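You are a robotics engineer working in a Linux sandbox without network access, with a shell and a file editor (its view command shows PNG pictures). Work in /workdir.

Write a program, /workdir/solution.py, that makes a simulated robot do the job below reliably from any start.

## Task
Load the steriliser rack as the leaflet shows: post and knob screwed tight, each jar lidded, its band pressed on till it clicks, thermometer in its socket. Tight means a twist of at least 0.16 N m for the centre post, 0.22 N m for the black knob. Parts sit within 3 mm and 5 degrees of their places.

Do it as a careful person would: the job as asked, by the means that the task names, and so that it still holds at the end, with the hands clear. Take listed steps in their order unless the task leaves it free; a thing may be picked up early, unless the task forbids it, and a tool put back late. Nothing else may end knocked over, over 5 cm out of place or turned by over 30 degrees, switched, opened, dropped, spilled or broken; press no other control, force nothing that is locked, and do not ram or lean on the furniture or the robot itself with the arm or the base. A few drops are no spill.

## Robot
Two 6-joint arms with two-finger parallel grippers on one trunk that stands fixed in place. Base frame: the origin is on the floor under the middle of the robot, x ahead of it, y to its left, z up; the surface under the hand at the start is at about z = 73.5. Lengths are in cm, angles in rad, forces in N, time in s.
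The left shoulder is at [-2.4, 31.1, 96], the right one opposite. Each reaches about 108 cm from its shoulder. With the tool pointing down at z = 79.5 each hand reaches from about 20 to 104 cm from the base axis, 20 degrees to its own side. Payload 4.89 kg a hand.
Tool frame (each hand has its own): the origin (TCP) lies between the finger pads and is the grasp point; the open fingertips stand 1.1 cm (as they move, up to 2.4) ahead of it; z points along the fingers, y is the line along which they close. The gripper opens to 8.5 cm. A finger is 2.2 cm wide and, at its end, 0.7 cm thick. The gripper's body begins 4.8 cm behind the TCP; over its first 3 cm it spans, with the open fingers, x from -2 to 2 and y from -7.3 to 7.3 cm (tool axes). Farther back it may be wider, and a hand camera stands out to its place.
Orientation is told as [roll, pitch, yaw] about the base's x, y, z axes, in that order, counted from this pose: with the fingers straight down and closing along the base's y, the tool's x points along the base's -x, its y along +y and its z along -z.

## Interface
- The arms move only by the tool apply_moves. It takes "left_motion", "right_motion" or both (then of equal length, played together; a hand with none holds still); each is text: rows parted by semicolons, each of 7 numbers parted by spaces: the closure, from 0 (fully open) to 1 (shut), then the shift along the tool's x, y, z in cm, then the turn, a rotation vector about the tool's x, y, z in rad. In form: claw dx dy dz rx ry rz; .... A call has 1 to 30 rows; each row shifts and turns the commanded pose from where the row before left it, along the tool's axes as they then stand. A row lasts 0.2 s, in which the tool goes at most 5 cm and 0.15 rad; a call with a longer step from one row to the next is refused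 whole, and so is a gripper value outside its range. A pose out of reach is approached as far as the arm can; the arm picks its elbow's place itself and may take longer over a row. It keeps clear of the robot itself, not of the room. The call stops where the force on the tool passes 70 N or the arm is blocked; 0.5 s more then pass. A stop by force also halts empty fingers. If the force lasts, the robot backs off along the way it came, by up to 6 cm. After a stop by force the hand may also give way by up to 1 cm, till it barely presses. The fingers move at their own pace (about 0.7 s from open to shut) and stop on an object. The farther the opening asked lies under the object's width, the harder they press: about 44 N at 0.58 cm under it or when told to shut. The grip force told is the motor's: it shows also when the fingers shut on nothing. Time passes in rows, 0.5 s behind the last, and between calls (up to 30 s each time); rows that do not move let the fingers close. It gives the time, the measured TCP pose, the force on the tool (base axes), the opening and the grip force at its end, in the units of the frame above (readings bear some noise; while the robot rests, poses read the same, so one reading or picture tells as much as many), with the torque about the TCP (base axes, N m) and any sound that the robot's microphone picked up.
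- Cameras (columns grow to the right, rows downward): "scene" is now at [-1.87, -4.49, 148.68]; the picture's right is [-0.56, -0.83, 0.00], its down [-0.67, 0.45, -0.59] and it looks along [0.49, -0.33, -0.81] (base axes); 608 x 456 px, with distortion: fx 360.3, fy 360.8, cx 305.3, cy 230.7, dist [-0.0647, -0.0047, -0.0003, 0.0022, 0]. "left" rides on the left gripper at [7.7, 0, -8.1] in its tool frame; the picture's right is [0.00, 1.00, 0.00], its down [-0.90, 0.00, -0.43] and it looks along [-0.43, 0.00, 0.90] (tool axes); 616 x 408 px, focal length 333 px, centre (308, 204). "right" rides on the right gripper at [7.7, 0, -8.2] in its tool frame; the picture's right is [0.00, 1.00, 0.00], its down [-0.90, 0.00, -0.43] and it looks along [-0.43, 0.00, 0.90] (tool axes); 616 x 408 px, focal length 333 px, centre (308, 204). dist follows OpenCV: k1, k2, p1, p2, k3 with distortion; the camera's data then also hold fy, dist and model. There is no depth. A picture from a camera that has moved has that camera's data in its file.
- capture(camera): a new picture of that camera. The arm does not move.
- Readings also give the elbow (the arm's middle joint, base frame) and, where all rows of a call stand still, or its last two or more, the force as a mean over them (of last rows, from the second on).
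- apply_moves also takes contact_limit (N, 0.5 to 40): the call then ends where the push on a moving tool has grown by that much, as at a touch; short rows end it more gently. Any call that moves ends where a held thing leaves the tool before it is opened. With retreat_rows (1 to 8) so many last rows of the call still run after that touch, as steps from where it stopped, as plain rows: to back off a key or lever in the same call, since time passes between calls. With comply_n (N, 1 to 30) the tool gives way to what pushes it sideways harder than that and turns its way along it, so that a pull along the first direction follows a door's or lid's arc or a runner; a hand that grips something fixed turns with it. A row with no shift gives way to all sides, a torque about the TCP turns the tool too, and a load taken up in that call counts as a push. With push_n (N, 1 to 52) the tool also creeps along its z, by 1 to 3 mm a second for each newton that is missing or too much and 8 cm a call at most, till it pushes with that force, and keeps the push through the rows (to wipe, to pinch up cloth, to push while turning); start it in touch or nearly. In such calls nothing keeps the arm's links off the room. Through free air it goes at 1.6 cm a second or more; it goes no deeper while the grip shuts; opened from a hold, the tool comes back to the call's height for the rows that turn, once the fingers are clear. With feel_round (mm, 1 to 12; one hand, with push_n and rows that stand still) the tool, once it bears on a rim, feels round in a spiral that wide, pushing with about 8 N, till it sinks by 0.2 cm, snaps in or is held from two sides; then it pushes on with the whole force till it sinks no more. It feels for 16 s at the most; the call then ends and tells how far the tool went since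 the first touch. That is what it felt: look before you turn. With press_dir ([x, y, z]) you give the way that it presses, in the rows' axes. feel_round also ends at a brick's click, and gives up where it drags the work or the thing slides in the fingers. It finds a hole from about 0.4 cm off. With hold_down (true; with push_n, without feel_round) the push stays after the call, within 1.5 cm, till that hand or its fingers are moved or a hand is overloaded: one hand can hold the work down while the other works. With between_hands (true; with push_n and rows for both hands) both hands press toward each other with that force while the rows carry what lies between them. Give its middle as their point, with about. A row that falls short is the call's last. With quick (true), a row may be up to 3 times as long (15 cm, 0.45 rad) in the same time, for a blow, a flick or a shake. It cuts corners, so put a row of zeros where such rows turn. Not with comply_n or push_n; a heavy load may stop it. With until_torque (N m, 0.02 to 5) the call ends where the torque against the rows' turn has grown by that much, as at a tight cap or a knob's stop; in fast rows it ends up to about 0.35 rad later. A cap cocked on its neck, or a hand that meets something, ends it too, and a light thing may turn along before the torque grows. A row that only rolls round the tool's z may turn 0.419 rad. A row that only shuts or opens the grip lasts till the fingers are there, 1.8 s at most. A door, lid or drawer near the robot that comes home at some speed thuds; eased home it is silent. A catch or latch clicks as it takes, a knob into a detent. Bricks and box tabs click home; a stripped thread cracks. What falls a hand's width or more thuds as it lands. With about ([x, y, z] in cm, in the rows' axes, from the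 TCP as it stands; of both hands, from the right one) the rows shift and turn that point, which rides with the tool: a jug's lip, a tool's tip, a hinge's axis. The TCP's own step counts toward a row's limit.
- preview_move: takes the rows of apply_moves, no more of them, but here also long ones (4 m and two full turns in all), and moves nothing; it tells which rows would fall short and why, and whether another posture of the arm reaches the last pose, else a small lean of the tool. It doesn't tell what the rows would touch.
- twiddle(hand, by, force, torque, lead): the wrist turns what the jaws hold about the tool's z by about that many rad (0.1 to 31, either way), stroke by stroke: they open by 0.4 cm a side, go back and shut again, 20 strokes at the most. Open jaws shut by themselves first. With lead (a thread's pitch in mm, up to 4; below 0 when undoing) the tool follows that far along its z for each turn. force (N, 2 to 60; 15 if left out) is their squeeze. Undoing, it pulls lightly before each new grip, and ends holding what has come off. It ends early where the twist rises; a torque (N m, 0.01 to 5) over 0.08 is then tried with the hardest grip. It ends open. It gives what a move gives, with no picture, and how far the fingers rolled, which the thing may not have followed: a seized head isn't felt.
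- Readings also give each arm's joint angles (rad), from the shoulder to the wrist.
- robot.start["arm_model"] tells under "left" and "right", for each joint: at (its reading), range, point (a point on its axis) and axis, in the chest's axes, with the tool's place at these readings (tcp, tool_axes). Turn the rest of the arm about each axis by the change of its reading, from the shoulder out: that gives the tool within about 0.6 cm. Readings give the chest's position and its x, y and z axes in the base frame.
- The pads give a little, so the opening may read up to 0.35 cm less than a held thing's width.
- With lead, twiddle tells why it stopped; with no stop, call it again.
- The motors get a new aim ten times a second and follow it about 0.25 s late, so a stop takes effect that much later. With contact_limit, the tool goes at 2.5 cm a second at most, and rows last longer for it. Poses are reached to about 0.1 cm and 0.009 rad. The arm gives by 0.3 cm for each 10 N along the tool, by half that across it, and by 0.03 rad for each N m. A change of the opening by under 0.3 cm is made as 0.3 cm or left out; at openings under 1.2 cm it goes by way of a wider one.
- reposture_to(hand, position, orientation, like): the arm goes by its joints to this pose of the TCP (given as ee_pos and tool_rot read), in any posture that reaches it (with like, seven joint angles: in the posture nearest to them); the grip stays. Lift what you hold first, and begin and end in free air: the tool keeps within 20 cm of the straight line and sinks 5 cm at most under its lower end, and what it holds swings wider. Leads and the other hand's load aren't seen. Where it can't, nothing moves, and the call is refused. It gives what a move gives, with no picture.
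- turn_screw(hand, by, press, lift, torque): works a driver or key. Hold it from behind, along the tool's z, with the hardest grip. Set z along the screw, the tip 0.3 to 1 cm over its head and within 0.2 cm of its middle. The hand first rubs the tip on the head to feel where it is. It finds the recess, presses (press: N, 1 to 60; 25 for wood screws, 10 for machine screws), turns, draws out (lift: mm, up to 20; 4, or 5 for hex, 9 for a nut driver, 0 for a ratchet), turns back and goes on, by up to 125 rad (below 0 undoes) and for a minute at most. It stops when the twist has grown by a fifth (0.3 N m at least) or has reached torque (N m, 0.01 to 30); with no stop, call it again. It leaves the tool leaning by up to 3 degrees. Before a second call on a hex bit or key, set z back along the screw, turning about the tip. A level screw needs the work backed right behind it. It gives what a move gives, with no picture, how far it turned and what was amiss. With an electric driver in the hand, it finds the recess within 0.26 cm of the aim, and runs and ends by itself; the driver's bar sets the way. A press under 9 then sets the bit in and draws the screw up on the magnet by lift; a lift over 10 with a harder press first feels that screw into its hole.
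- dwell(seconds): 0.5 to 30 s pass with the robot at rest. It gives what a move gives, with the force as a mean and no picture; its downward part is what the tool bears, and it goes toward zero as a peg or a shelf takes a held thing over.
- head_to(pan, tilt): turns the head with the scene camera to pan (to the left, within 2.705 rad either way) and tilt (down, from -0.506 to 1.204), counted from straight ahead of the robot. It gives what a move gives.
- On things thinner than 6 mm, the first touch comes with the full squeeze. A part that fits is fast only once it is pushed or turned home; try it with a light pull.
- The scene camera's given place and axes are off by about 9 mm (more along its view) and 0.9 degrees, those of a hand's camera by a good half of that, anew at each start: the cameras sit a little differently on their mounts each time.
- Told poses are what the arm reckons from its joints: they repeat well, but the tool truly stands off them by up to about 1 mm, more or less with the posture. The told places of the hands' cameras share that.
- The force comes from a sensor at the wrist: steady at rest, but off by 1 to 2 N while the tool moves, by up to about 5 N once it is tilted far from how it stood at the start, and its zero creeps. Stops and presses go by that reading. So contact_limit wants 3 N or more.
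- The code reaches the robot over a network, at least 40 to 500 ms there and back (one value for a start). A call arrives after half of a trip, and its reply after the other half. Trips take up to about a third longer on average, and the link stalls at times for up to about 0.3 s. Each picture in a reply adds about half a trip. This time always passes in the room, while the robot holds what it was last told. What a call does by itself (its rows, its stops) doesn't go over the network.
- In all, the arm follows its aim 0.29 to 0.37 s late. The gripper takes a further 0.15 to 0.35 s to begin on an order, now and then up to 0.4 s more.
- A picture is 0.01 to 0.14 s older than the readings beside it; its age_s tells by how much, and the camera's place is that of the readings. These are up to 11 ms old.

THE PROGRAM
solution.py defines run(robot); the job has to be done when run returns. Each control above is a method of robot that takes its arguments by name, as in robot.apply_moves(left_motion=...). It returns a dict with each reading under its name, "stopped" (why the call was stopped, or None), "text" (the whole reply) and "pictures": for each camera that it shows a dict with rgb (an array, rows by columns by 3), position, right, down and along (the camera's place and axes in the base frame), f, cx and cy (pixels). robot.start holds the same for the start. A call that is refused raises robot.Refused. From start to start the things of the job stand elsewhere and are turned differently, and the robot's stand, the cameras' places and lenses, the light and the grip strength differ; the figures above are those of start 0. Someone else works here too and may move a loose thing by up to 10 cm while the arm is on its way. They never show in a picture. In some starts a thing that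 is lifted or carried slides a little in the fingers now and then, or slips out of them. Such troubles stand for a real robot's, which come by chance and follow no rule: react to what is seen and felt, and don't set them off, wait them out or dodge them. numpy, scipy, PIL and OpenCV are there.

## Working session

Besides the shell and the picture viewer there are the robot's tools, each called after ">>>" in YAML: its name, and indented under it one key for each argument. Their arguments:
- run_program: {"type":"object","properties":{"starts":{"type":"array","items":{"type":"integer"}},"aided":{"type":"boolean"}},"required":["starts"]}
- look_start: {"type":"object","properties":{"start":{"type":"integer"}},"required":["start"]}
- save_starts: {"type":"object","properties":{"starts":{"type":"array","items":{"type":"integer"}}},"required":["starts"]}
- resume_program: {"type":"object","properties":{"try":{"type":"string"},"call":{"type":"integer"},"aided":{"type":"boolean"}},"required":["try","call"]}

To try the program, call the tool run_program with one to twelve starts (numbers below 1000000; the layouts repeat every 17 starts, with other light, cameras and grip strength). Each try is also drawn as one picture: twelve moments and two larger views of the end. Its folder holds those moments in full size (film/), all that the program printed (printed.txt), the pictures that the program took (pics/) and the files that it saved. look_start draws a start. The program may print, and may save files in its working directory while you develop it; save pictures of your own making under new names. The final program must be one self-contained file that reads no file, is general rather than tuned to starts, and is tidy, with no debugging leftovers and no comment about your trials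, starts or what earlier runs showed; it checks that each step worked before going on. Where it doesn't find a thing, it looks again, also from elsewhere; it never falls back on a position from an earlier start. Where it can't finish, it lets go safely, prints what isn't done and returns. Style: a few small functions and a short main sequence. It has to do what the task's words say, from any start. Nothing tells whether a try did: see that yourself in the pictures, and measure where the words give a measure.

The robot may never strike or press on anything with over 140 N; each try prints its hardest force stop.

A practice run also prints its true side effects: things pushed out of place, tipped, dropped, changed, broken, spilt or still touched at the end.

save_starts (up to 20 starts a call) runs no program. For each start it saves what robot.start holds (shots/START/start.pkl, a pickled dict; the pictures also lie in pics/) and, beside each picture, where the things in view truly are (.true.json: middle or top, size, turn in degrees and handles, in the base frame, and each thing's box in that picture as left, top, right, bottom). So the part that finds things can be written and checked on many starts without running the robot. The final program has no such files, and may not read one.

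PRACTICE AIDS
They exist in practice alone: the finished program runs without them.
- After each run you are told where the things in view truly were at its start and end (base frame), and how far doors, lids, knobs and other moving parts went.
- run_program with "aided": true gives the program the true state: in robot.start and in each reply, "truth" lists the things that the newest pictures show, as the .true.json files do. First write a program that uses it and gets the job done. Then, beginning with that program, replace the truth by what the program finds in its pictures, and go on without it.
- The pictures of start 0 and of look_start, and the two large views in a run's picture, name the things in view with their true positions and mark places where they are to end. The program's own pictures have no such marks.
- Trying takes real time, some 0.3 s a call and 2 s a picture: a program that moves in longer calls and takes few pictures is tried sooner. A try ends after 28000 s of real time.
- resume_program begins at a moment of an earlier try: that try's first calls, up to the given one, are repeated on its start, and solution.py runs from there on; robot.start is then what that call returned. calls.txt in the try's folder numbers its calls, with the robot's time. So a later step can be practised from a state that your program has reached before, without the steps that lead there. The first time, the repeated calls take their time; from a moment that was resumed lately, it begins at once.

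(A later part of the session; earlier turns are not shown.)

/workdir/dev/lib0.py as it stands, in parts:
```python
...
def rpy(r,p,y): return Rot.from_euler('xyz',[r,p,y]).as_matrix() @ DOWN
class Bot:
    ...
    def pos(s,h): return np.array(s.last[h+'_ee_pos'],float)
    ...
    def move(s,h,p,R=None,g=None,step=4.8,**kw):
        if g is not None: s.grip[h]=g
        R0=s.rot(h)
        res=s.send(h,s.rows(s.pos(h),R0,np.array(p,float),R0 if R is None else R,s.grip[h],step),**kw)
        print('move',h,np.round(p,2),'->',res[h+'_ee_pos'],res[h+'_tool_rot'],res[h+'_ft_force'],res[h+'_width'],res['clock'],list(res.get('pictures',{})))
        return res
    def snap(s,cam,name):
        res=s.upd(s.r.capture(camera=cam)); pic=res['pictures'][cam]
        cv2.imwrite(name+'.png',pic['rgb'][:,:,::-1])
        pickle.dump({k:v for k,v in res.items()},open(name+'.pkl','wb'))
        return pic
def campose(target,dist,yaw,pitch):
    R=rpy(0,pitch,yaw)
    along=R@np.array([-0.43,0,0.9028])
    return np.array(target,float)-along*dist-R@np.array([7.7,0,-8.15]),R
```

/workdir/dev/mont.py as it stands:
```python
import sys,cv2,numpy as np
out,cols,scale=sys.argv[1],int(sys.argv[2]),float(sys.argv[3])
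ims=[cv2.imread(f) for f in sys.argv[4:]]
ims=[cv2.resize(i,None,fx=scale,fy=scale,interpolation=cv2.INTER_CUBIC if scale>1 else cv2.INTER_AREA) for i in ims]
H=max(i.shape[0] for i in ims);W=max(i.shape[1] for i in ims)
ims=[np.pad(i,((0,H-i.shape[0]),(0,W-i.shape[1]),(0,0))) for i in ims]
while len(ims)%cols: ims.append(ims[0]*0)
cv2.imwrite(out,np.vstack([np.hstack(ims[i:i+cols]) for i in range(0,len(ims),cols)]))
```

View /workdir/tmp/a.png

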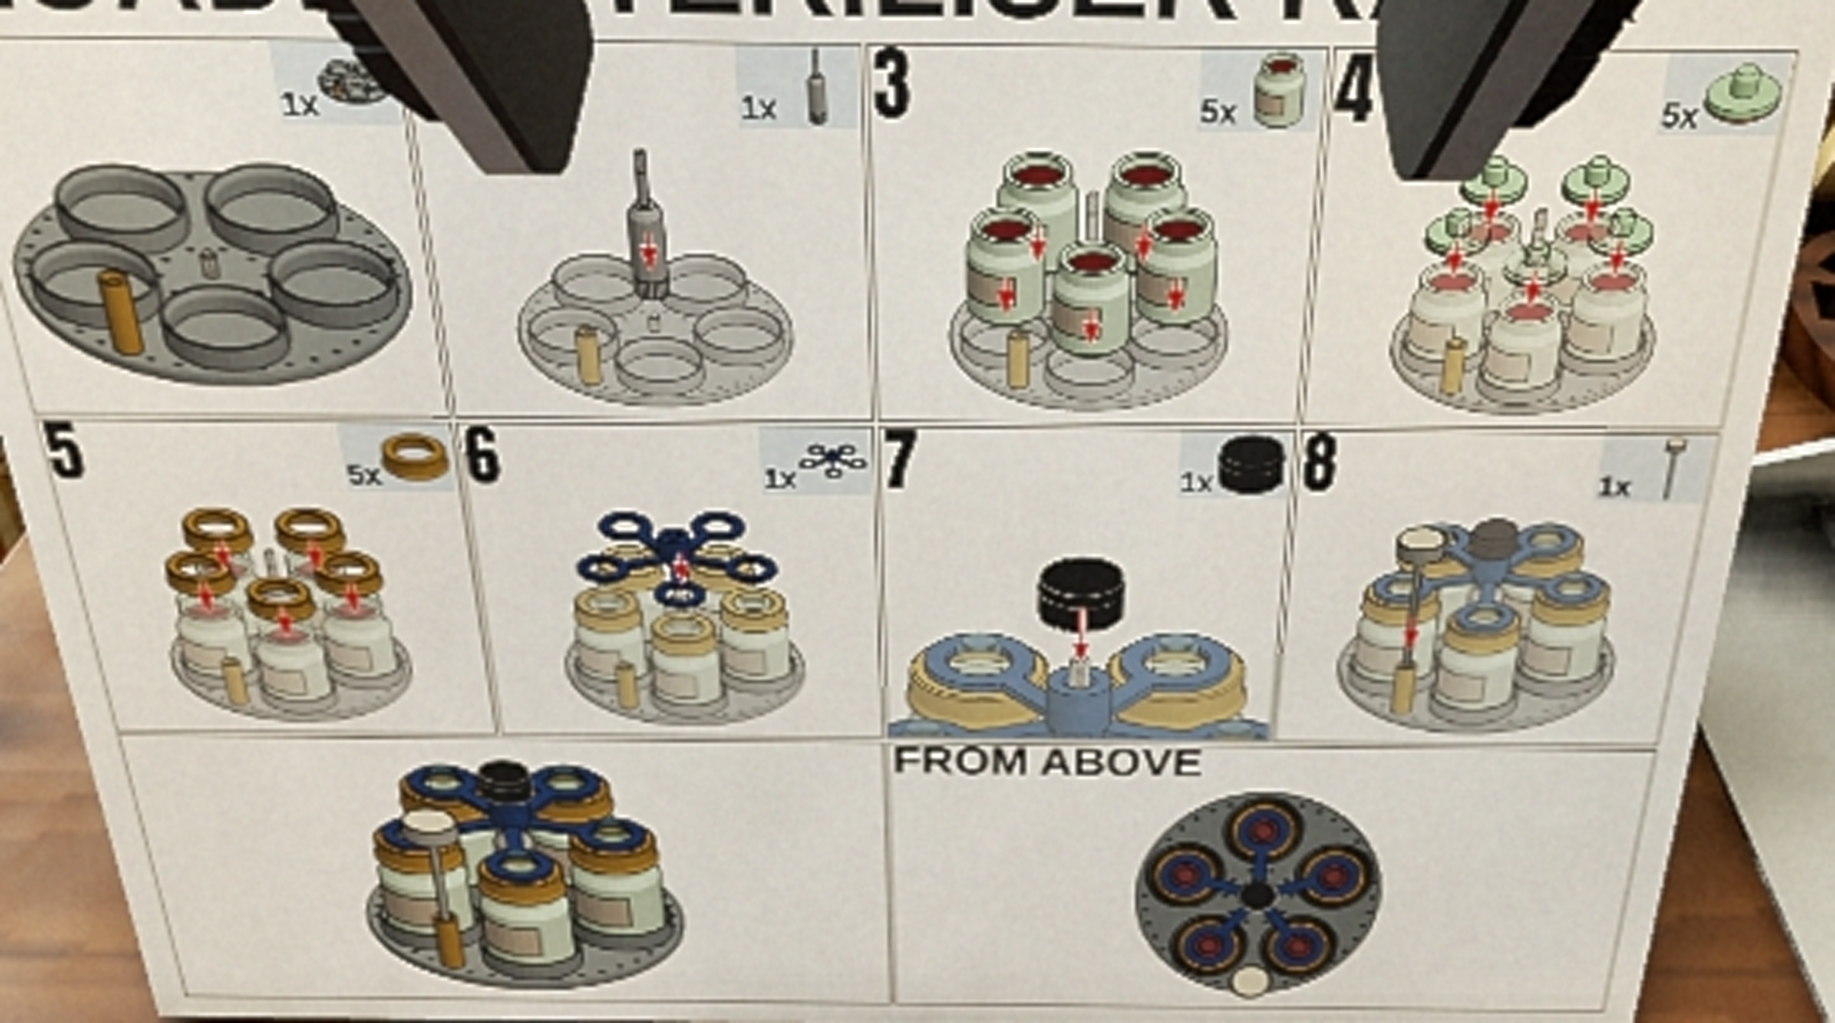

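View /workdir/tmp/b.png

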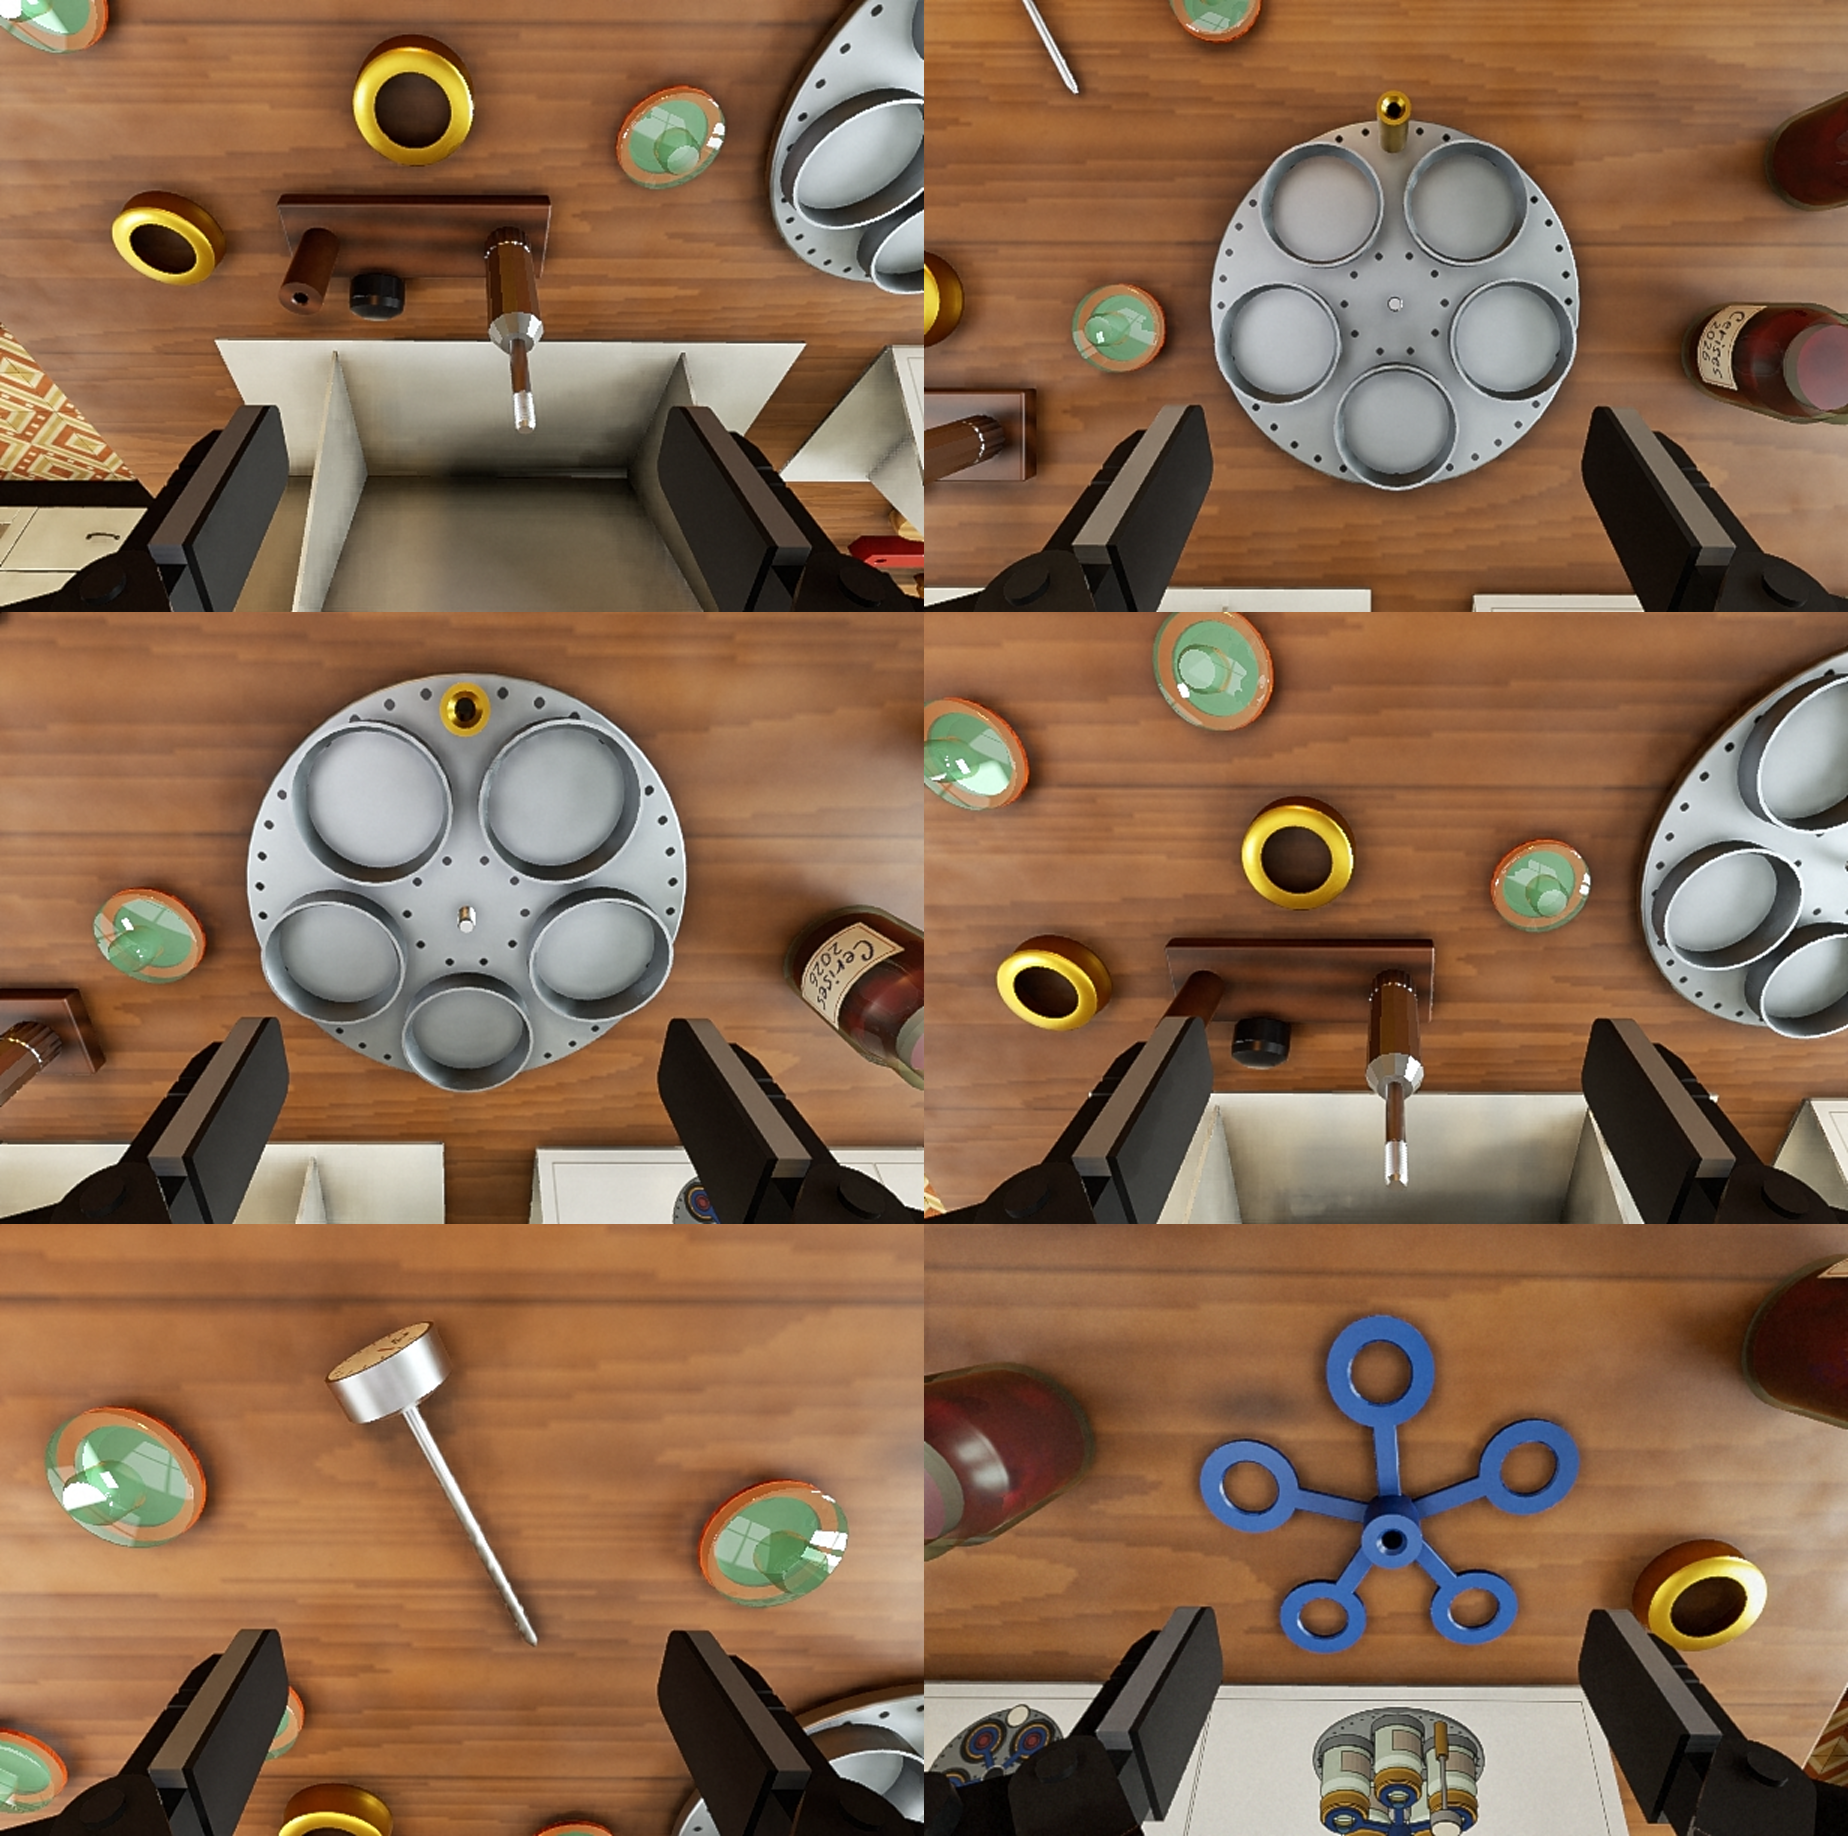

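View /workdir/runs/003_start0/film.png

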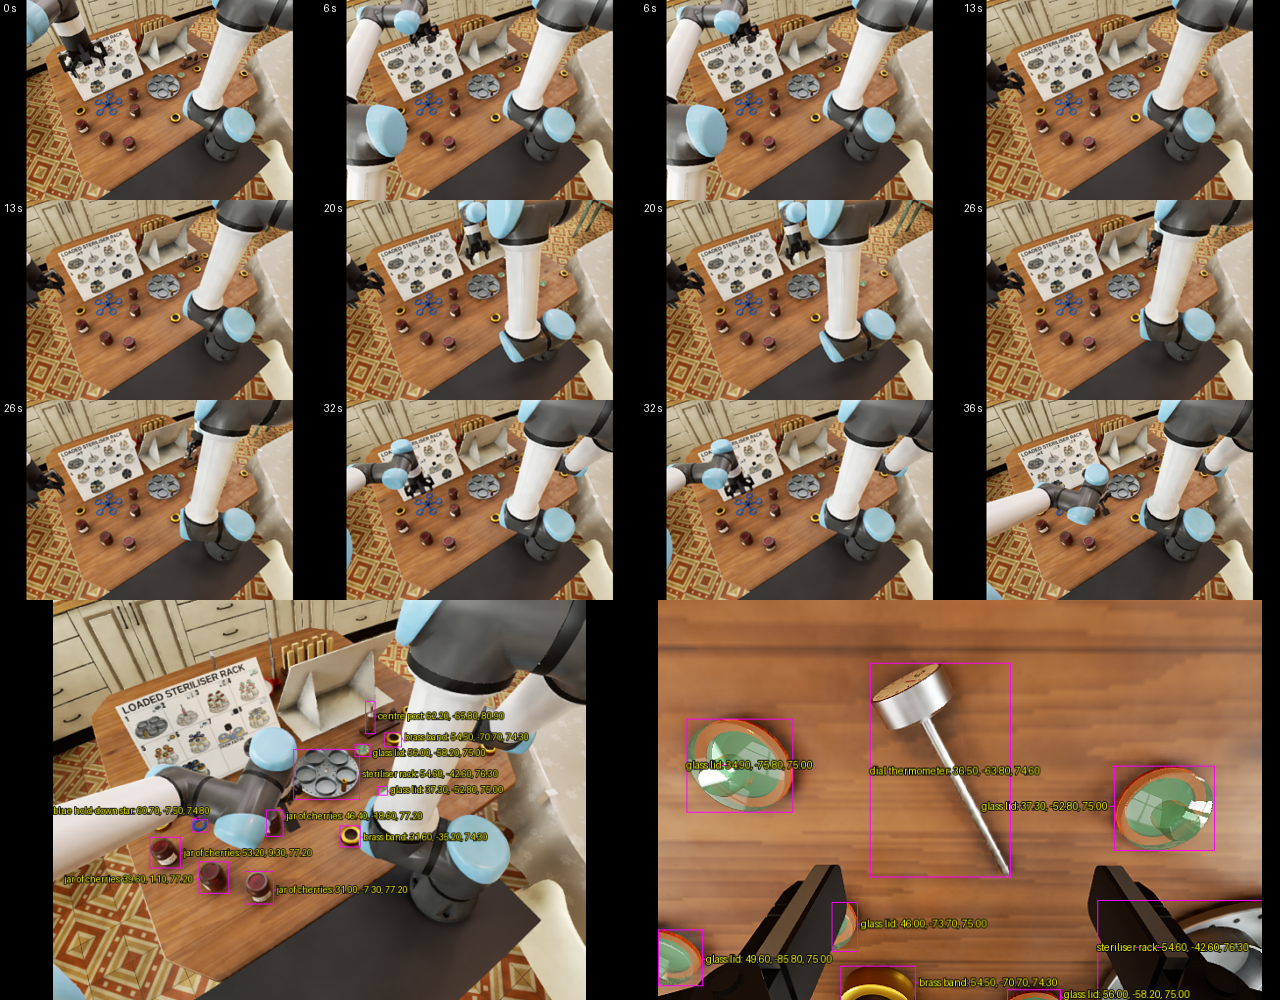

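```bash
cd /workdir && python3 -c "
import pickle,numpy as np
from scipy.spatial.transform import Rotation as Rot
for s in range(17):
    d=pickle.load(open(f'shots/{s}/start.pkl','rb'))
    o=[]
    for c in ['left','right']:
        v=d['pictures'][c]; R=Rot.from_euler('xyz',d[c+'_tool_rot']).as_matrix()@np.diag([-1,1,-1])
        o.append((v['rgb'].shape[:2],v['f'],v['cx'],v['cy'],v.get('dist'),np.round(R.T@(v['position']-d[c+'_ee_pos']),2).tolist(),np.round(R.T@v['along'],3).tolist()))
    print(s,o[1],o[0][1],o[0][4],d['pictures']['scene']['f'], d['text'].count('73.5'))
"; python3 -c "import torch" ; python3 -c "import sklearn"; python3 -c "import mujoco";  python3 -c "import matplotlib"; python3 -c "import numba"; python3 --version
```

```text
0 ((408, 616), 333.1, 308.0, 204.0, None, [7.82, 0.1, -8.24], [-0.429, -0.0, 0.903]) 333.1 None 360.3 0
1 ((408, 616), 333.1, 308.0, 204.0, None, [7.55, 0.05, -8.21], [-0.429, 0.0, 0.903]) 333.1 None 354.8 0
2 ((408, 616), 333.1, 308.0, 204.0, None, [7.59, -0.09, -8.21], [-0.431, 0.001, 0.903]) 333.1 None 313.2 0
3 ((408, 616), 333.1, 308.0, 204.0, None, [7.8, -0.03, -8.19], [-0.431, 0.001, 0.902]) 333.1 None 335.8 0
4 ((408, 616), 333.1, 308.0, 204.0, None, [7.58, 0.08, -8.22], [-0.431, -0.0, 0.902]) 333.1 None 299.0 0
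5 ((408, 616), 333.1, 308.0, 204.0, None, [7.51, 0.04, -8.21], [-0.431, -0.0, 0.902]) 333.1 None 298.2 0
6 ((408, 616), 333.1, 308.0, 204.0, None, [7.54, 0.06, -8.22], [-0.43, -0.001, 0.903]) 333.1 None 327.1 0
7 ((408, 616), 333.1, 308.0, 204.0, None, [7.79, -0.08, -8.18], [-0.431, -0.001, 0.902]) 333.1 None 325.7 0
8 ((408, 616), 333.1, 308.0, 204.0, None, [7.82, -0.07, -8.21], [-0.43, 0.001, 0.903]) 333.1 None 312.0 0
9 ((408, 616), 333.1, 308.0, 204.0, None, [7.79, -0.02, -8.21], [-0.431, -0.002, 0.902]) 333.1 None 297.5 0
10 ((408, 616), 333.1, 308.0, 204.0, None, [7.81, 0.06, -8.21], [-0.429, -0.0, 0.903]) 333.1 None 325.3 0
11 ((408, 616), 333.1, 308.0, 204.0, None, [7.8, 0.11, -8.2], [-0.433, -0.0, 0.902]) 333.1 None 325.2 0
12 ((408, 616), 333.1, 308.0, 204.0, None, [7.56, 0.03, -8.2], [-0.431, 0.0, 0.902]) 333.1 None 309.4 0
13 ((408, 616), 333.1, 308.0, 204.0, None, [7.6, -0.02, -8.17], [-0.431, 0.001, 0.902]) 333.1 None 331.1 0
14 ((408, 616), 333.1, 308.0, 204.0, None, [7.69, -0.17, -8.2], [-0.431, -0.001, 0.902]) 333.1 None 306.8 0
15 ((408, 616), 333.1, 308.0, 204.0, None, [7.8, 0.15, -8.23], [-0.432, -0.0, 0.902]) 333.1 None 325.1 0
16 ((408, 616), 333.1, 308.0, 204.0, None, [7.62, 0.1, -8.21], [-0.43, -0.001, 0.903]) 333.1 None 301.7 0
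Python 3.13.15Traceback (most recent call last):
  File "<string>", line 1, in <module>
    import torch
ModuleNotFoundError: No module named 'torch'
Traceback (most recent call last):
  File "<string>", line 1, in <module>
    import sklearn
ModuleNotFoundError: No module named 'sklearn'
Traceback (most recent call last):
  File "<string>", line 1, in <module>
    import matplotlib
ModuleNotFoundError: No module named 'matplotlib'
Traceback (most recent call last):
  File "<string>", line 1, in <module>
    import numba
ModuleNotFoundError: No module named 'numba'
```

```bash
cd /workdir
cat dev/lib0.py > solution.py; cat >> solution.py <<'E'
def run(robot):
    b=Bot(robot)
    b.move('left',[40,35,110],rpy(0,0,0))
    b.move('right',[45,-55,105],rpy(0,0,0))
    k=0
    for yaw,pitch,d in [(0,0,26),(0,0.44,26),(1.2,0.1,26),(1.57,0.44,22),(0,0,34),(-1.2,0,26),(-1.57,0.44,30),(-2.6,0,26),(-1.2,0,21),(0,-0.45,26)]:
        p,R=campose([54.6,-42.6,75],d,yaw,pitch); p[2]=max(p[2],88); b.move('right',p,R); b.dwell=robot.dwell(seconds=0.5); b.snap('right','rack%d'%k); k+=1
    b.move('right',[45,-45,100],rpy(0,0,0))
    def views(name,t,d,vs):
        for i,(yaw,pitch) in enumerate(vs):
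            p,R=campose(t,d,yaw,pitch)
            b.move('right',p+[0,0,6],R); b.move('right',p,R); robot.dwell(seconds=0.5); b.snap('right',name+str(i))
        b.move('right',b.pos('right')+[0,0,10],R)
    views('jar',[31,-7.3,78],21,[(0,0),(0.8,-0.5),(0.8,-0.9)])
    b.move('right',[45,-45,100],rpy(0,0,0))
    views('band',[31.6,-35.2,74.5],17,[(0,0),(0.5,-0.6)])
    views('lid',[37.3,-52.8,75],17,[(0,0),(0,-0.7)])
    views('post',[62.2,-67.8,81],24,[(0,-0.7),(-0.7,-0.7)])
    b.move('right',[45,-45,100],rpy(0,0,0))
    views('star',[60.7,-7.5,75],22,[(0.6,-0.5)])
E
```

```text
(no output)
```

>>> run_program:
  starts: [0]

```text
start 0: the program ran to its end; ended at 106 s after 80 calls; force stops 0; side effects: none; picture: runs/004_start0/film.png
truly, at the start (base frame, cm): steriliser rack middle [54.6, -42.6, 76.3], turned -89.0 degrees; jar of cherries middle [46.4, -18.6, 77.2], turned -171.0 degrees; jar of cherries middle [53.2, 9.3, 77.2], turned -92.0 degrees; jar of cherries middle [39.6, 1.1, 77.2], turned 177.0 degrees; jar of cherries middle [31.0, -7.3, 77.2], turned -101.0 degrees; jar of cherries middle [57.4, -23.2, 77.2], turned -19.0 degrees; glass lid middle [46.0, -73.7, 75.0], turned 56.0 degrees; glass lid middle [37.3, -52.8, 75.0], turned 122.0 degrees; glass lid middle [56.0, -58.2, 75.0], turned 55.0 degrees; glass lid middle [34.9, -75.8, 75.0], turned 149.0 degrees; glass lid middle [49.6, -85.8, 75.0], turned 4.0 degrees; blue hold-down star middle [60.7, -7.5, 74.8], turned 95.0 degrees; dial thermometer middle [36.5, -63.8, 74.6], turned -97.0 degrees; centre post middle [62.2, -65.8, 80.9], turned -90.0 degrees; brass band middle [31.6, -35.2, 74.3], turned -106.0 degrees; brass band middle [54.5, -70.7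, 74.3], turned -101.0 degrees
truly, at the end (base frame, cm): steriliser rack middle [54.6, -42.6, 76.3], turned -89.0 degrees; jar of cherries middle [46.4, -18.6, 77.2], turned -171.0 degrees; jar of cherries middle [53.2, 9.3, 77.2], turned -92.0 degrees; jar of cherries middle [39.6, 1.1, 77.2], turned 177.0 degrees; jar of cherries middle [31.0, -7.3, 77.2], turned -101.0 degrees; jar of cherries middle [57.4, -23.2, 77.2], turned -19.0 degrees; glass lid middle [46.0, -73.7, 75.0], turned 56.0 degrees; glass lid middle [37.3, -52.8, 75.0], turned 122.0 degrees; glass lid middle [56.0, -58.2, 75.0], turned 55.0 degrees; blue hold-down star middle [60.7, -7.5, 74.8], turned 95.0 degrees; dial thermometer middle [36.5, -63.8, 74.6], turned -97.0 degrees; centre post middle [62.2, -65.8, 80.9], turned -90.0 degrees; brass band middle [31.6, -35.2, 74.3], turned -106.0 degrees; brass band middle [54.5, -70.7, 74.3], turned -101.0 degrees; brass band middle [65.3, 7.8, 74.3], turned 11.0 degrees; black knob middle [65.9, -73.6, 75.4], turned -34.0 degrees
-0.496, 0.796] [0.6, -0.3, 0.9] 8.53 58.8 []
move right [ 24.53 -13.97  83.68] -> [26.51, -11.82, 87.47] [0.0, -0.496, 0.796] [0.3, -0.3, 0.8] 8.53 59.9 []
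move right [ 26.51 -11.82  97.47] -> [26.51, -11.82, 87.47] [0.0, -0.496, 0.796] [0.3, -0.2, 0.8] 8.53 62.6 []
move right [ 45 -45 100] -> [45.06, -45.06, 99.96] [0.004, 0.004, -0.004] [-0.1, 1.1, -0.3] 8.53 65.3 []
move right [ 31.99 -35.2   87.7 ] -> [32.01, -35.24, 87.54] [-0.005, -0.005, 0.005] [0.9, 0.4, -0.3] 8.53 67.2 []
move right [ 31.99 -35.2   81.7 ] -> [31.97, -35.21, 81.77] [-0.002, 0.002, -0.003] [0.3, 0.7, 0.6] 8.53 68.5 []
move right [ 28.32 -36.99  86.66] -> [31.73, -35.34, 82.11] [0.012, -0.042, 0.031] [1.0, 0.1, 0.2] 8.53 71.2 []
move right [ 28.32 -36.99  80.66] -> [31.74, -35.34, 82.1] [0.012, -0.04, 0.031] [0.8, 0.1, 0.2] 8.53 72.3 []
move right [ 31.74 -35.34  92.1 ] -> [31.72, -35.34, 82.1] [0.007, -0.047, 0.04] [0.9, 0.5, 0.6] 8.53 75.0 []
move right [ 37.69 -52.8   88.2 ] -> [37.7, -52.9, 88.2] [0.009, -0.004, 0.0] [0.3, 0.6, -0.1] 8.53 76.9 []
move right [ 37.69 -52.8   82.2 ] -> [37.64, -52.71, 82.17] [-0.002, 0.002, 0.002] [0.5, 1.0, 0.9] 8.53 78.2 []
move right [ 32.96 -52.8   86.76] -> [35.75, -52.79, 84.03] [-0.005, -0.283, 0.0] [0.1, 0.1, -1.3] 8.53 81.3 []
move right [ 32.96 -52.8   80.76] -> [35.75, -52.79, 84.03] [-0.005, -0.281, 0.0] [-0.1, 0.2, -0.9] 8.53 82.3 []
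move right [ 35.75 -52.79  94.03] -> [35.71, -52.76, 84.22] [-0.004, -0.289, 0.0] [0.5, 0.1, -1.1] 8.53 85.1 []
move right [ 51.49 -67.8   95.65] -> [51.54, -67.82, 95.66] [0.002, -0.7, -0.001] [0.4, 0.6, -1.7] 8.53 87.1 []
move right [ 51.49 -67.8   89.65] -> [51.46, -67.78, 89.59] [0.0, -0.703, 0.0] [-0.4, -0.1, -1.5] 8.53 88.4 []
move right [ 54.01 -60.9   95.65] -> [54.02, -60.92, 95.71] [-0.007, -0.7, -0.698] [-1.2, -0.3, -2.6] 8.53 91.9 []
move right [ 54.01 -60.9   89.65] -> [54.04, -60.89, 89.59] [0.006, -0.7, -0.703] [-0.9, -0.3, -2.5] 8.53 93.2 []
move right [ 54.04 -60.89  99.59] -> [54.04, -60.89, 99.63] [-0.007, -0.701, -0.696] [-0.9, -0.2, -3.2] 8.53 96.3 []
move right [ 45 -45 100] -> [44.96, -44.95, 100.02] [0.002, -0.003, 0.0] [-0.2, -0.2, 0.1] 8.53 98.6 []
move right [ 54.79 -11.54  90.43] -> [54.77, -11.54, 90.43] [0.004, -0.498, 0.6] [1.1, 0.2, -0.3] 8.53 101.2 []
move right [ 54.79 -11.54  84.43] -> [54.79, -11.59, 84.46] [0.004, -0.498, 0.6] [0.5, -0.4, 0.1] 8.53 102.5 []
move right [ 54.79 -11.59  94.46] -> [54.74, -11.51, 94.43] [-0.005, -0.499, 0.604] [0.1, 0.4, -0.6] 8.53 105.6 []
```

```bash
cd /workdir/runs/004_start0 && python3 -c "
import pickle
d=pickle.load(open('band1.pkl','rb')); print(d['right_joint angles'],d['right_elbow'])
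d=pickle.load(open('lid1.pkl','rb')); print(d['right_joint angles'],d['right_elbow'])
d=pickle.load(open('jar2.pkl','rb')); print(d['right_joint angles'],d['right_elbow'])
d=pickle.load(open('band0.pkl','rb')); print(d['right_joint angles'],d['right_elbow'])
"; grep move printed.txt | head -22 | cut -c1-110; python3 -c "
import cv2,numpy as np
L=[('jar0',308,204),('jar1',308,204),('band0',308,204),('lid0',308,204),('lid1',308,230),('star0',308,204),('post0',330,190),('post1',330,190)]
ims=[cv2.resize(cv2.imread(n+'.png')[y-110:y+110,x-110:x+110],None,fx=2,fy=2,interpolation=cv2.INTER_CUBIC) for n,x,y in L]
cv2.imwrite('../../tmp/a.png',np.vstack([np.hstack(ims[:4]),np.hstack(ims[4:])]))"
```

```text
move left [ 40  35 110] -> [39.94, 35.02, 110.0] [-0.005, -0.002, 0.0] [0.5, -0.5, -0.4] 8.53 2.6 []
move right [ 45 -55 105] -> [44.94, -55.0, 104.96] [0.0, 0.002, 0.0] [0.6, 0.1, -0.4] 8.53 5.1 []
move right [ 51.12 -42.6   90.32] -> [51.1, -42.58, 90.34] [-0.004, 0.002, 0.0] [-0.6, 0.4, -0.6] 8.53 7.0 []
move right [ 57.98 -42.6   90.35] -> [58.02, -42.66, 90.32] [0.005, 0.438, 0.0] [0.8, 0.2, 1.2] 8.53 10.4 []
move right [ 53.9  -44.4   90.59] -> [53.95, -44.36, 90.61] [-0.002, 0.1, 1.203] [-0.3, 0.2, 0.8] 8.53 14.7 []
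move right [ 54.6 -39.2  88. ] -> [54.57, -39.21, 88.1] [-0.004, 0.445, 1.567] [-0.6, -0.2, -1.4] 8.53 18.1 []
move right [ 47.68 -42.6   97.55] -> [47.76, -42.74, 97.52] [0.004, 0.004, -0.004] [-0.4, 0.1, -0.2] 8.53 23.0
move right [ 53.34 -39.36  90.32] -> [53.34, -39.21, 90.24] [0.0, 0.003, -1.196] [-0.3, 0.3, -0.4] 8.53 27.3 [
move right [ 54.6  -45.96  94.35] -> [54.56, -46.03, 94.42] [0.003, 0.441, -1.567] [0.4, -0.2, 1.2] 8.53 30.6 
move right [ 57.58 -40.81  90.32] -> [57.62, -40.79, 90.3] [0.005, 0.0, -2.602] [0.4, -0.3, 0.1] 8.53 34.8 []
move right [ 54.12 -41.36  88.  ] -> [54.11, -41.36, 88.0] [-0.002, 0.004, -1.199] [-0.4, 0.8, 0.5] 8.53 39.3 
move right [ 44.8 -42.6  88. ] -> [44.76, -42.64, 88.04] [0.0, -0.452, -0.004] [-0.3, -0.2, -1.2] 8.53 43.6 []
move right [ 45 -45 100] -> [45.0, -44.9, 99.98] [-0.002, 0.0, 0.003] [0.4, 1.0, 0.5] 8.53 46.9 []
move right [29.67 -7.3  94.81] -> [29.61, -7.4, 94.76] [-0.009, 0.002, 0.003] [-0.1, 0.3, 0.3] 8.53 49.6 []
move right [29.67 -7.3  88.81] -> [29.73, -7.28, 88.79] [0.005, -0.002, -0.005] [-0.2, 0.6, -0.2] 8.53 50.9 []
move right [ 26.58 -11.85  92.85] -> [26.61, -11.83, 92.92] [0.002, -0.504, 0.805] [0.2, 0.1, 0.6] 8.53 54.8 [
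move right [ 26.58 -11.85  86.85] -> [26.49, -11.83, 87.45] [0.0, -0.496, 0.796] [0.4, -0.5, 0.9] 8.53 56.1 []
move right [ 24.53 -13.97  89.68] -> [26.51, -11.82, 87.47] [0.0, -0.496, 0.796] [0.6, -0.3, 0.9] 8.53 58.8 []
move right [ 24.53 -13.97  83.68] -> [26.51, -11.82, 87.47] [0.0, -0.496, 0.796] [0.3, -0.3, 0.8] 8.53 59.9 []
move right [ 26.51 -11.82  97.47] -> [26.51, -11.82, 87.47] [0.0, -0.496, 0.796] [0.3, -0.2, 0.8] 8.53 62.6 []
move right [ 45 -45 100] -> [45.06, -45.06, 99.96] [0.004, 0.004, -0.004] [-0.1, 1.1, -0.3] 8.53 65.3 []
move right [ 31.99 -35.2   87.7 ] -> [32.01, -35.24, 87.54] [-0.005, -0.005, 0.005] [0.9, 0.4, -0.3] 8.53 67.2Traceback (most recent call last):
  File "<string>", line 3, in <module>
    d=pickle.load(open('band1.pkl','rb')); print(d['right_joint angles'],d['right_elbow'])
                                                 ~^^^^^^^^^^^^^^^^^^^^^^
KeyError: 'right_joint angles'
```

View /workdir/tmp/a.png

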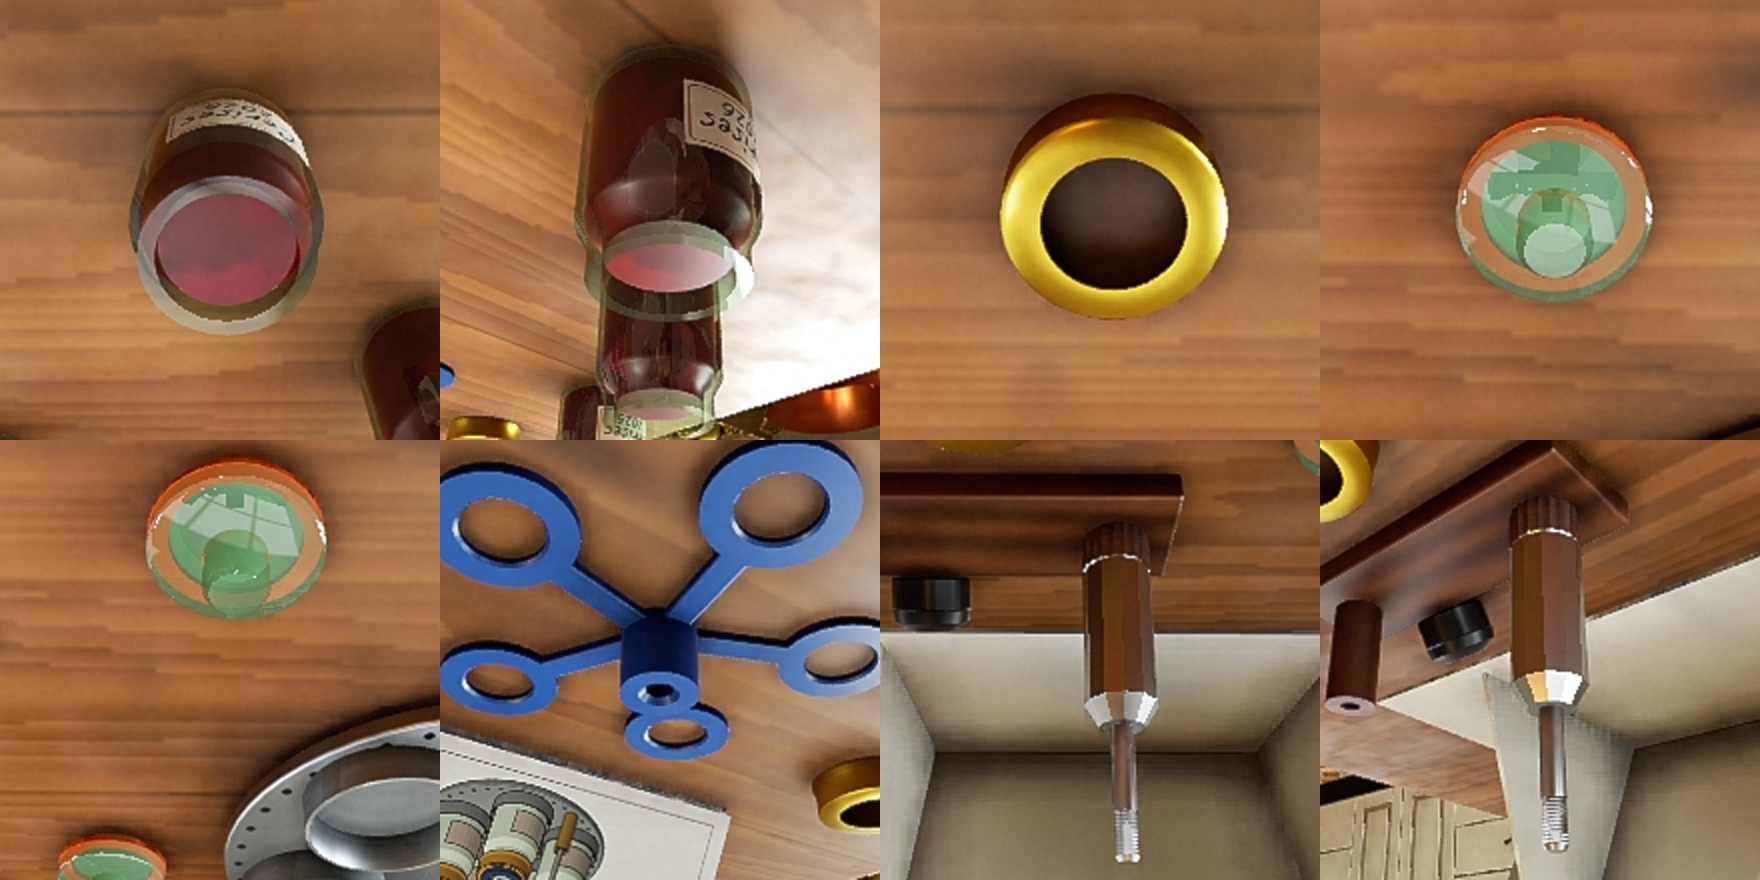

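```bash
cd /workdir && cat > dev/geo.py <<'E'
import numpy as np, cv2, pickle
from scipy.spatial.transform import Rotation as Rot
from scipy.optimize import least_squares
DOWN=np.diag([-1.,1,-1])
def load(f,cam='right'):
    d=pickle.load(open(f,'rb')); p=d['pictures'][cam]
    return p,d
def CR(p): return np.array(p['position']),np.array([p['right'],p['down'],p['along']]).T
def proj(C,R,X,f=333.1):
    q=(np.asarray(X)-C)@R
    return q[...,:2]/q[...,2:]*f+[307.5,203.5]
def back(C,R,uv,z,f=333.1):
    uv=np.asarray(uv,float)
    d=np.concatenate([(uv-[307.5,203.5])/f,np.ones(uv.shape[:-1]+(1,))],-1)@R.T
    return C+d*((z-C[2])/d[...,2:])
def dots(rgb):
    g=cv2.cvtColor(rgb,cv2.COLOR_RGB2GRAY).astype(np.float32)
    bg=cv2.morphologyEx(cv2.GaussianBlur(g,(0,0),0.7),cv2.MORPH_CLOSE,cv2.getStructuringElement(cv2.MORPH_ELLIPSE,(15,15)))
    d=1-g/(bg+1)
    n,lab,st,c=cv2.connectedComponentsWithStats((d>0.35).astype(np.uint8))
    out=[]
    for i in range(1,n):
        x,y,w,h,a=st[i]
        if 6<a<110 and max(w,h)<14 and a>0.55*w*h and bg[int(c[i][1]),int(c[i][0])]>100 and x>1 and y>1:
            s=np.clip(d[y-1:y+h+1,x-1:x+w+1]-0.15,0,None); yy,xx=np.mgrid[y-1:y-1+s.shape[0],x-1:x-1+s.shape[1]]
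            out.append([(s*xx).sum()/s.sum(),(s*yy).sum()/s.sum()])
    return np.array(out)
E
cat > tmp/t.py <<'E'
import sys; sys.path.insert(0,'dev')
from geo import *
p,d=load('runs/004_start0/rack1.pkl'); print([k for k in d]); print(d['text'])
C,R=CR(p); uv=dots(p['rgb']); X=back(C,R,uv,74.2)[:,:2]
c=np.array([54.6,-42.6])
for it in range(3):
    r=np.linalg.norm(X-c,axis=1); m=(r>8.8)&(r<10.4)
    c=least_squares(lambda q:np.linalg.norm(X[m]-q[:2],axis=1)-q[2],[*c,9.5]).x[:2]
r=np.linalg.norm(X-c,axis=1); a=np.degrees(np.arctan2(*(X-c).T[::-1]))-1
print(c)
for lo,hi in[(2,4),(8.5,11)]:
    m=(r>lo)&(r<hi); o=np.argsort(a[m]); print(np.round(a[m][o],1),np.round(r[m][o],2))
E
python3 tmp/t.py
```

```text
['stopped', 'text', 'taken', 'pictures']
taken
[ 54.39040282 -42.18598522]
[-162.3 -126.5  -90.4  -54.2  -18.    17.2   53.2   89.8  125.8  161.8] [2.89 2.9  2.93 2.92 2.9  2.9  2.9  2.91 2.89 2.88]
[-171.4 -162.4 -126.4 -117.4 -108.2  -99.3  -90.4  -54.3  -45.4  -36.4
  -27.4  -18.4   17.5   19.2   26.6   35.6   44.6   53.5   89.7   98.5
  107.5  116.6  125.6  161.7  170.7  174.2] [10.06 10.04 10.07 10.07 10.05 10.05 10.08 10.07 10.04 10.07 10.06 10.04
 10.05 10.8  10.07 10.06 10.04 10.07 10.08 10.06 10.04 10.07 10.07 10.04
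 10.06 10.82]
```

```bash
cd /workdir && cat > tmp/t.py <<'E'
import sys; sys.path.insert(0,'dev')
from geo import *
V=[]
for k in range(10):
    p,d=load(f'runs/004_start0/rack{k}.pkl'); C,R=CR(p); V.append((C,R,dots(p['rgb'])))
def model(x):
    a1=np.radians(18+36*np.arange(10))+x[3]; a2=np.radians(9*np.arange(40))+x[3]
    return np.vstack([np.c_[x[4]*np.cos(a1),x[4]*np.sin(a1),0*a1],np.c_[x[5]*np.cos(a2),x[5]*np.sin(a2),0*a2]])+x[:3]
def cam(x,C,R): return C+R@x[6:9], R@Rot.from_rotvec(x[9:12]).as_matrix()
x=np.r_[54.4,-42.2,74.6,0.01,2.85,9.85,np.zeros(6),333.1]
# per view PnP first
obs=[]
for C,R,uv in V:
    best=None
    X=back(C,R,uv,74.6)[:,:2]; M=model(x)[:,:2]
    for dx in np.arange(-1.2,1.2,.1):
        for dy in np.arange(-1.2,1.2,.1):
            D=np.linalg.norm(X[:,None]-M[None]-[dx,dy],axis=2).min(1); sc=np.exp(-D**2/0.1).sum()
            if best is None or sc>best[0]: best=(sc,dx,dy)
    D=np.linalg.norm(X[:,None]-M[None]-best[1:],axis=2); m=D.min(1)<0.5
    obs.append((D.argmin(1)[m],uv[m])); print(np.round(best,2),m.sum(),len(uv))
def res(x,free_f=False):
    M=model(x); return np.concatenate([(proj(*cam(x,C,R),M[i],x[12] if free_f else 333.1)-uv).ravel() for (C,R,_),(i,uv) in zip(V,obs)])
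for ff in (False,True):
    s=least_squares(res,x,loss='soft_l1',f_scale=0.5,args=(ff,)); print(np.round(s.x,4),np.median(abs(s.fun)))
    M=model(s.x)
    for (C,R,_),(i,uv) in zip(V,obs):
        e=back(*cam(s.x,C,R),uv,s.x[2],s.x[12])-M[i]; print(np.round(np.median(e,0)[:2],3),np.round(np.median(abs(e-np.median(e,0))),3),end=' | ')
    print()
    if not ff: np.save('tmp/cal0.npy',s.x)
E
python3 tmp/t.py
```

```text
[28.92  0.    0.  ] 30 34
[33.09  0.    0.  ] 34 40
[29.86 -0.2  -0.1 ] 32 39
[32.3 -0.3 -0.3] 34 38
[29.05  0.    0.  ] 30 35
[28.31  0.3  -0.2 ] 29 32
[32.43  0.3  -0.2 ] 33 40
[28.47  0.2  -0.5 ] 30 36
[29.54  0.3  -0.1 ] 32 37
[21.36  0.1   0.  ] 23 38
[ 5.44226e+01 -4.24507e+01  7.47457e+01  1.22000e-02  2.78150e+00
  9.65620e+00 -2.42100e-01 -9.70000e-03  5.06600e-01 -1.40000e-03
 -1.00000e-03 -1.10000e-03  3.33100e+02] 0.158226868069562
[-0.009 -0.006] 0.004 | [ 0.007 -0.024] 0.005 | [0.006 0.001] 0.003 | [-0.022  0.01 ] 0.005 | [-0.007  0.004] 0.006 | [-0.013 -0.006] 0.004 | [ 0.016 -0.003] 0.006 | [0.01  0.007] 0.005 | [-0.014  0.025] 0.004 | [0.041 0.018] 0.004 | 
[ 5.442300e+01 -4.245100e+01  7.474410e+01  1.210000e-02  2.773400e+00
  9.629200e+00 -2.414000e-01 -1.490000e-02  5.041000e-01 -1.600000e-03
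 -1.000000e-03 -1.000000e-03  3.341272e+02] 0.16033791710200518
[-0.01  -0.006] 0.003 | [ 0.007 -0.022] 0.005 | [0.005 0.001] 0.003 | [-0.022  0.009] 0.005 | [-0.005  0.004] 0.006 | [-0.014 -0.003] 0.004 | [ 0.016 -0.004] 0.006 | [0.01  0.007] 0.006 | [-0.013  0.026] 0.004 | [0.044 0.016] 0.005 | 
```

```bash
cd /workdir && cat >> dev/geo.py <<'E'
def cal(p,x):
    C,R=CR(p); return C+R@x[6:9], R@Rot.from_rotvec(x[9:12]).as_matrix()
def side(p,x,xy,z0,z1,w,s=50):
    C,R=cal(p,x); d=np.array(xy)-C[:2]; d/=np.linalg.norm(d); n=np.array([d[1],-d[0]])
    u,z=np.meshgrid(np.arange(-w,w,1/s),np.arange(z1,z0,-1/s))
    X=np.stack([xy[0]+u*n[0],xy[1]+u*n[1],z],-1); uv=proj(C,R,X).astype(np.float32)
    im=cv2.remap(p['rgb'][:,:,::-1],uv[...,0],uv[...,1],cv2.INTER_CUBIC); im=(255*(im/255.)**0.75).astype(np.uint8)
    ov=im.copy()
    for zz in np.arange(np.ceil(z0-73.5),z1-73.5):
        y=int(round((z1-73.5-zz)*s)); cv2.line(ov,(0,y),(im.shape[1],y),(255,255,0),1); cv2.putText(im,'%d'%zz,(0,y),0,0.5,(255,255,255),1)
    for uu in np.arange(-int(w),w):
        xx=int(round((uu+w)*s)); cv2.line(ov,(xx,0),(xx,im.shape[0]),(255,255,0),1)
    return cv2.addWeighted(im,0.7,ov,0.3,0)
def hcat(L):
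    H=max(i.shape[0] for i in L); return np.hstack([np.pad(i,((H-i.shape[0],0),(0,4),(0,0))) for i in L])
E
cat > tmp/t.py <<'E'
import sys; sys.path.insert(0,'dev')
from geo import *
x=np.load('tmp/cal0.npy'); L=lambda n:load(f'runs/004_start0/{n}.pkl')[0]
o=np.array([-0.12,0.12])
a=np.pi+x[3]
ims=[side(L('post0'),x,[62.2,-65.8]+o,73,88,2.5),side(L('post0'),x,[65.9,-73.6]+o,72,80,2.5),side(L('post1'),x,[65.9,-73.6]+o,72,80,2.5),side(L('jar1'),x,[31,-7.3]+o,71,84,3.5),side(L('star0'),x,[60.7,-7.5]+o,72,79,2.5),
side(L('rack9'),x,x[:2],72,79,1.5),side(L('rack9'),x,x[:2]+9.3*np.array([np.cos(a),np.sin(a)]),72,82,2),side(L('lid1'),x,[37.3,-52.8]+o,70,80,3)]
cv2.imwrite('tmp/a.png',hcat(ims))
E
python3 tmp/t.py; grep -l "black knob" shots/*/pics/*.true.json | head
```

```text
(no output)
```

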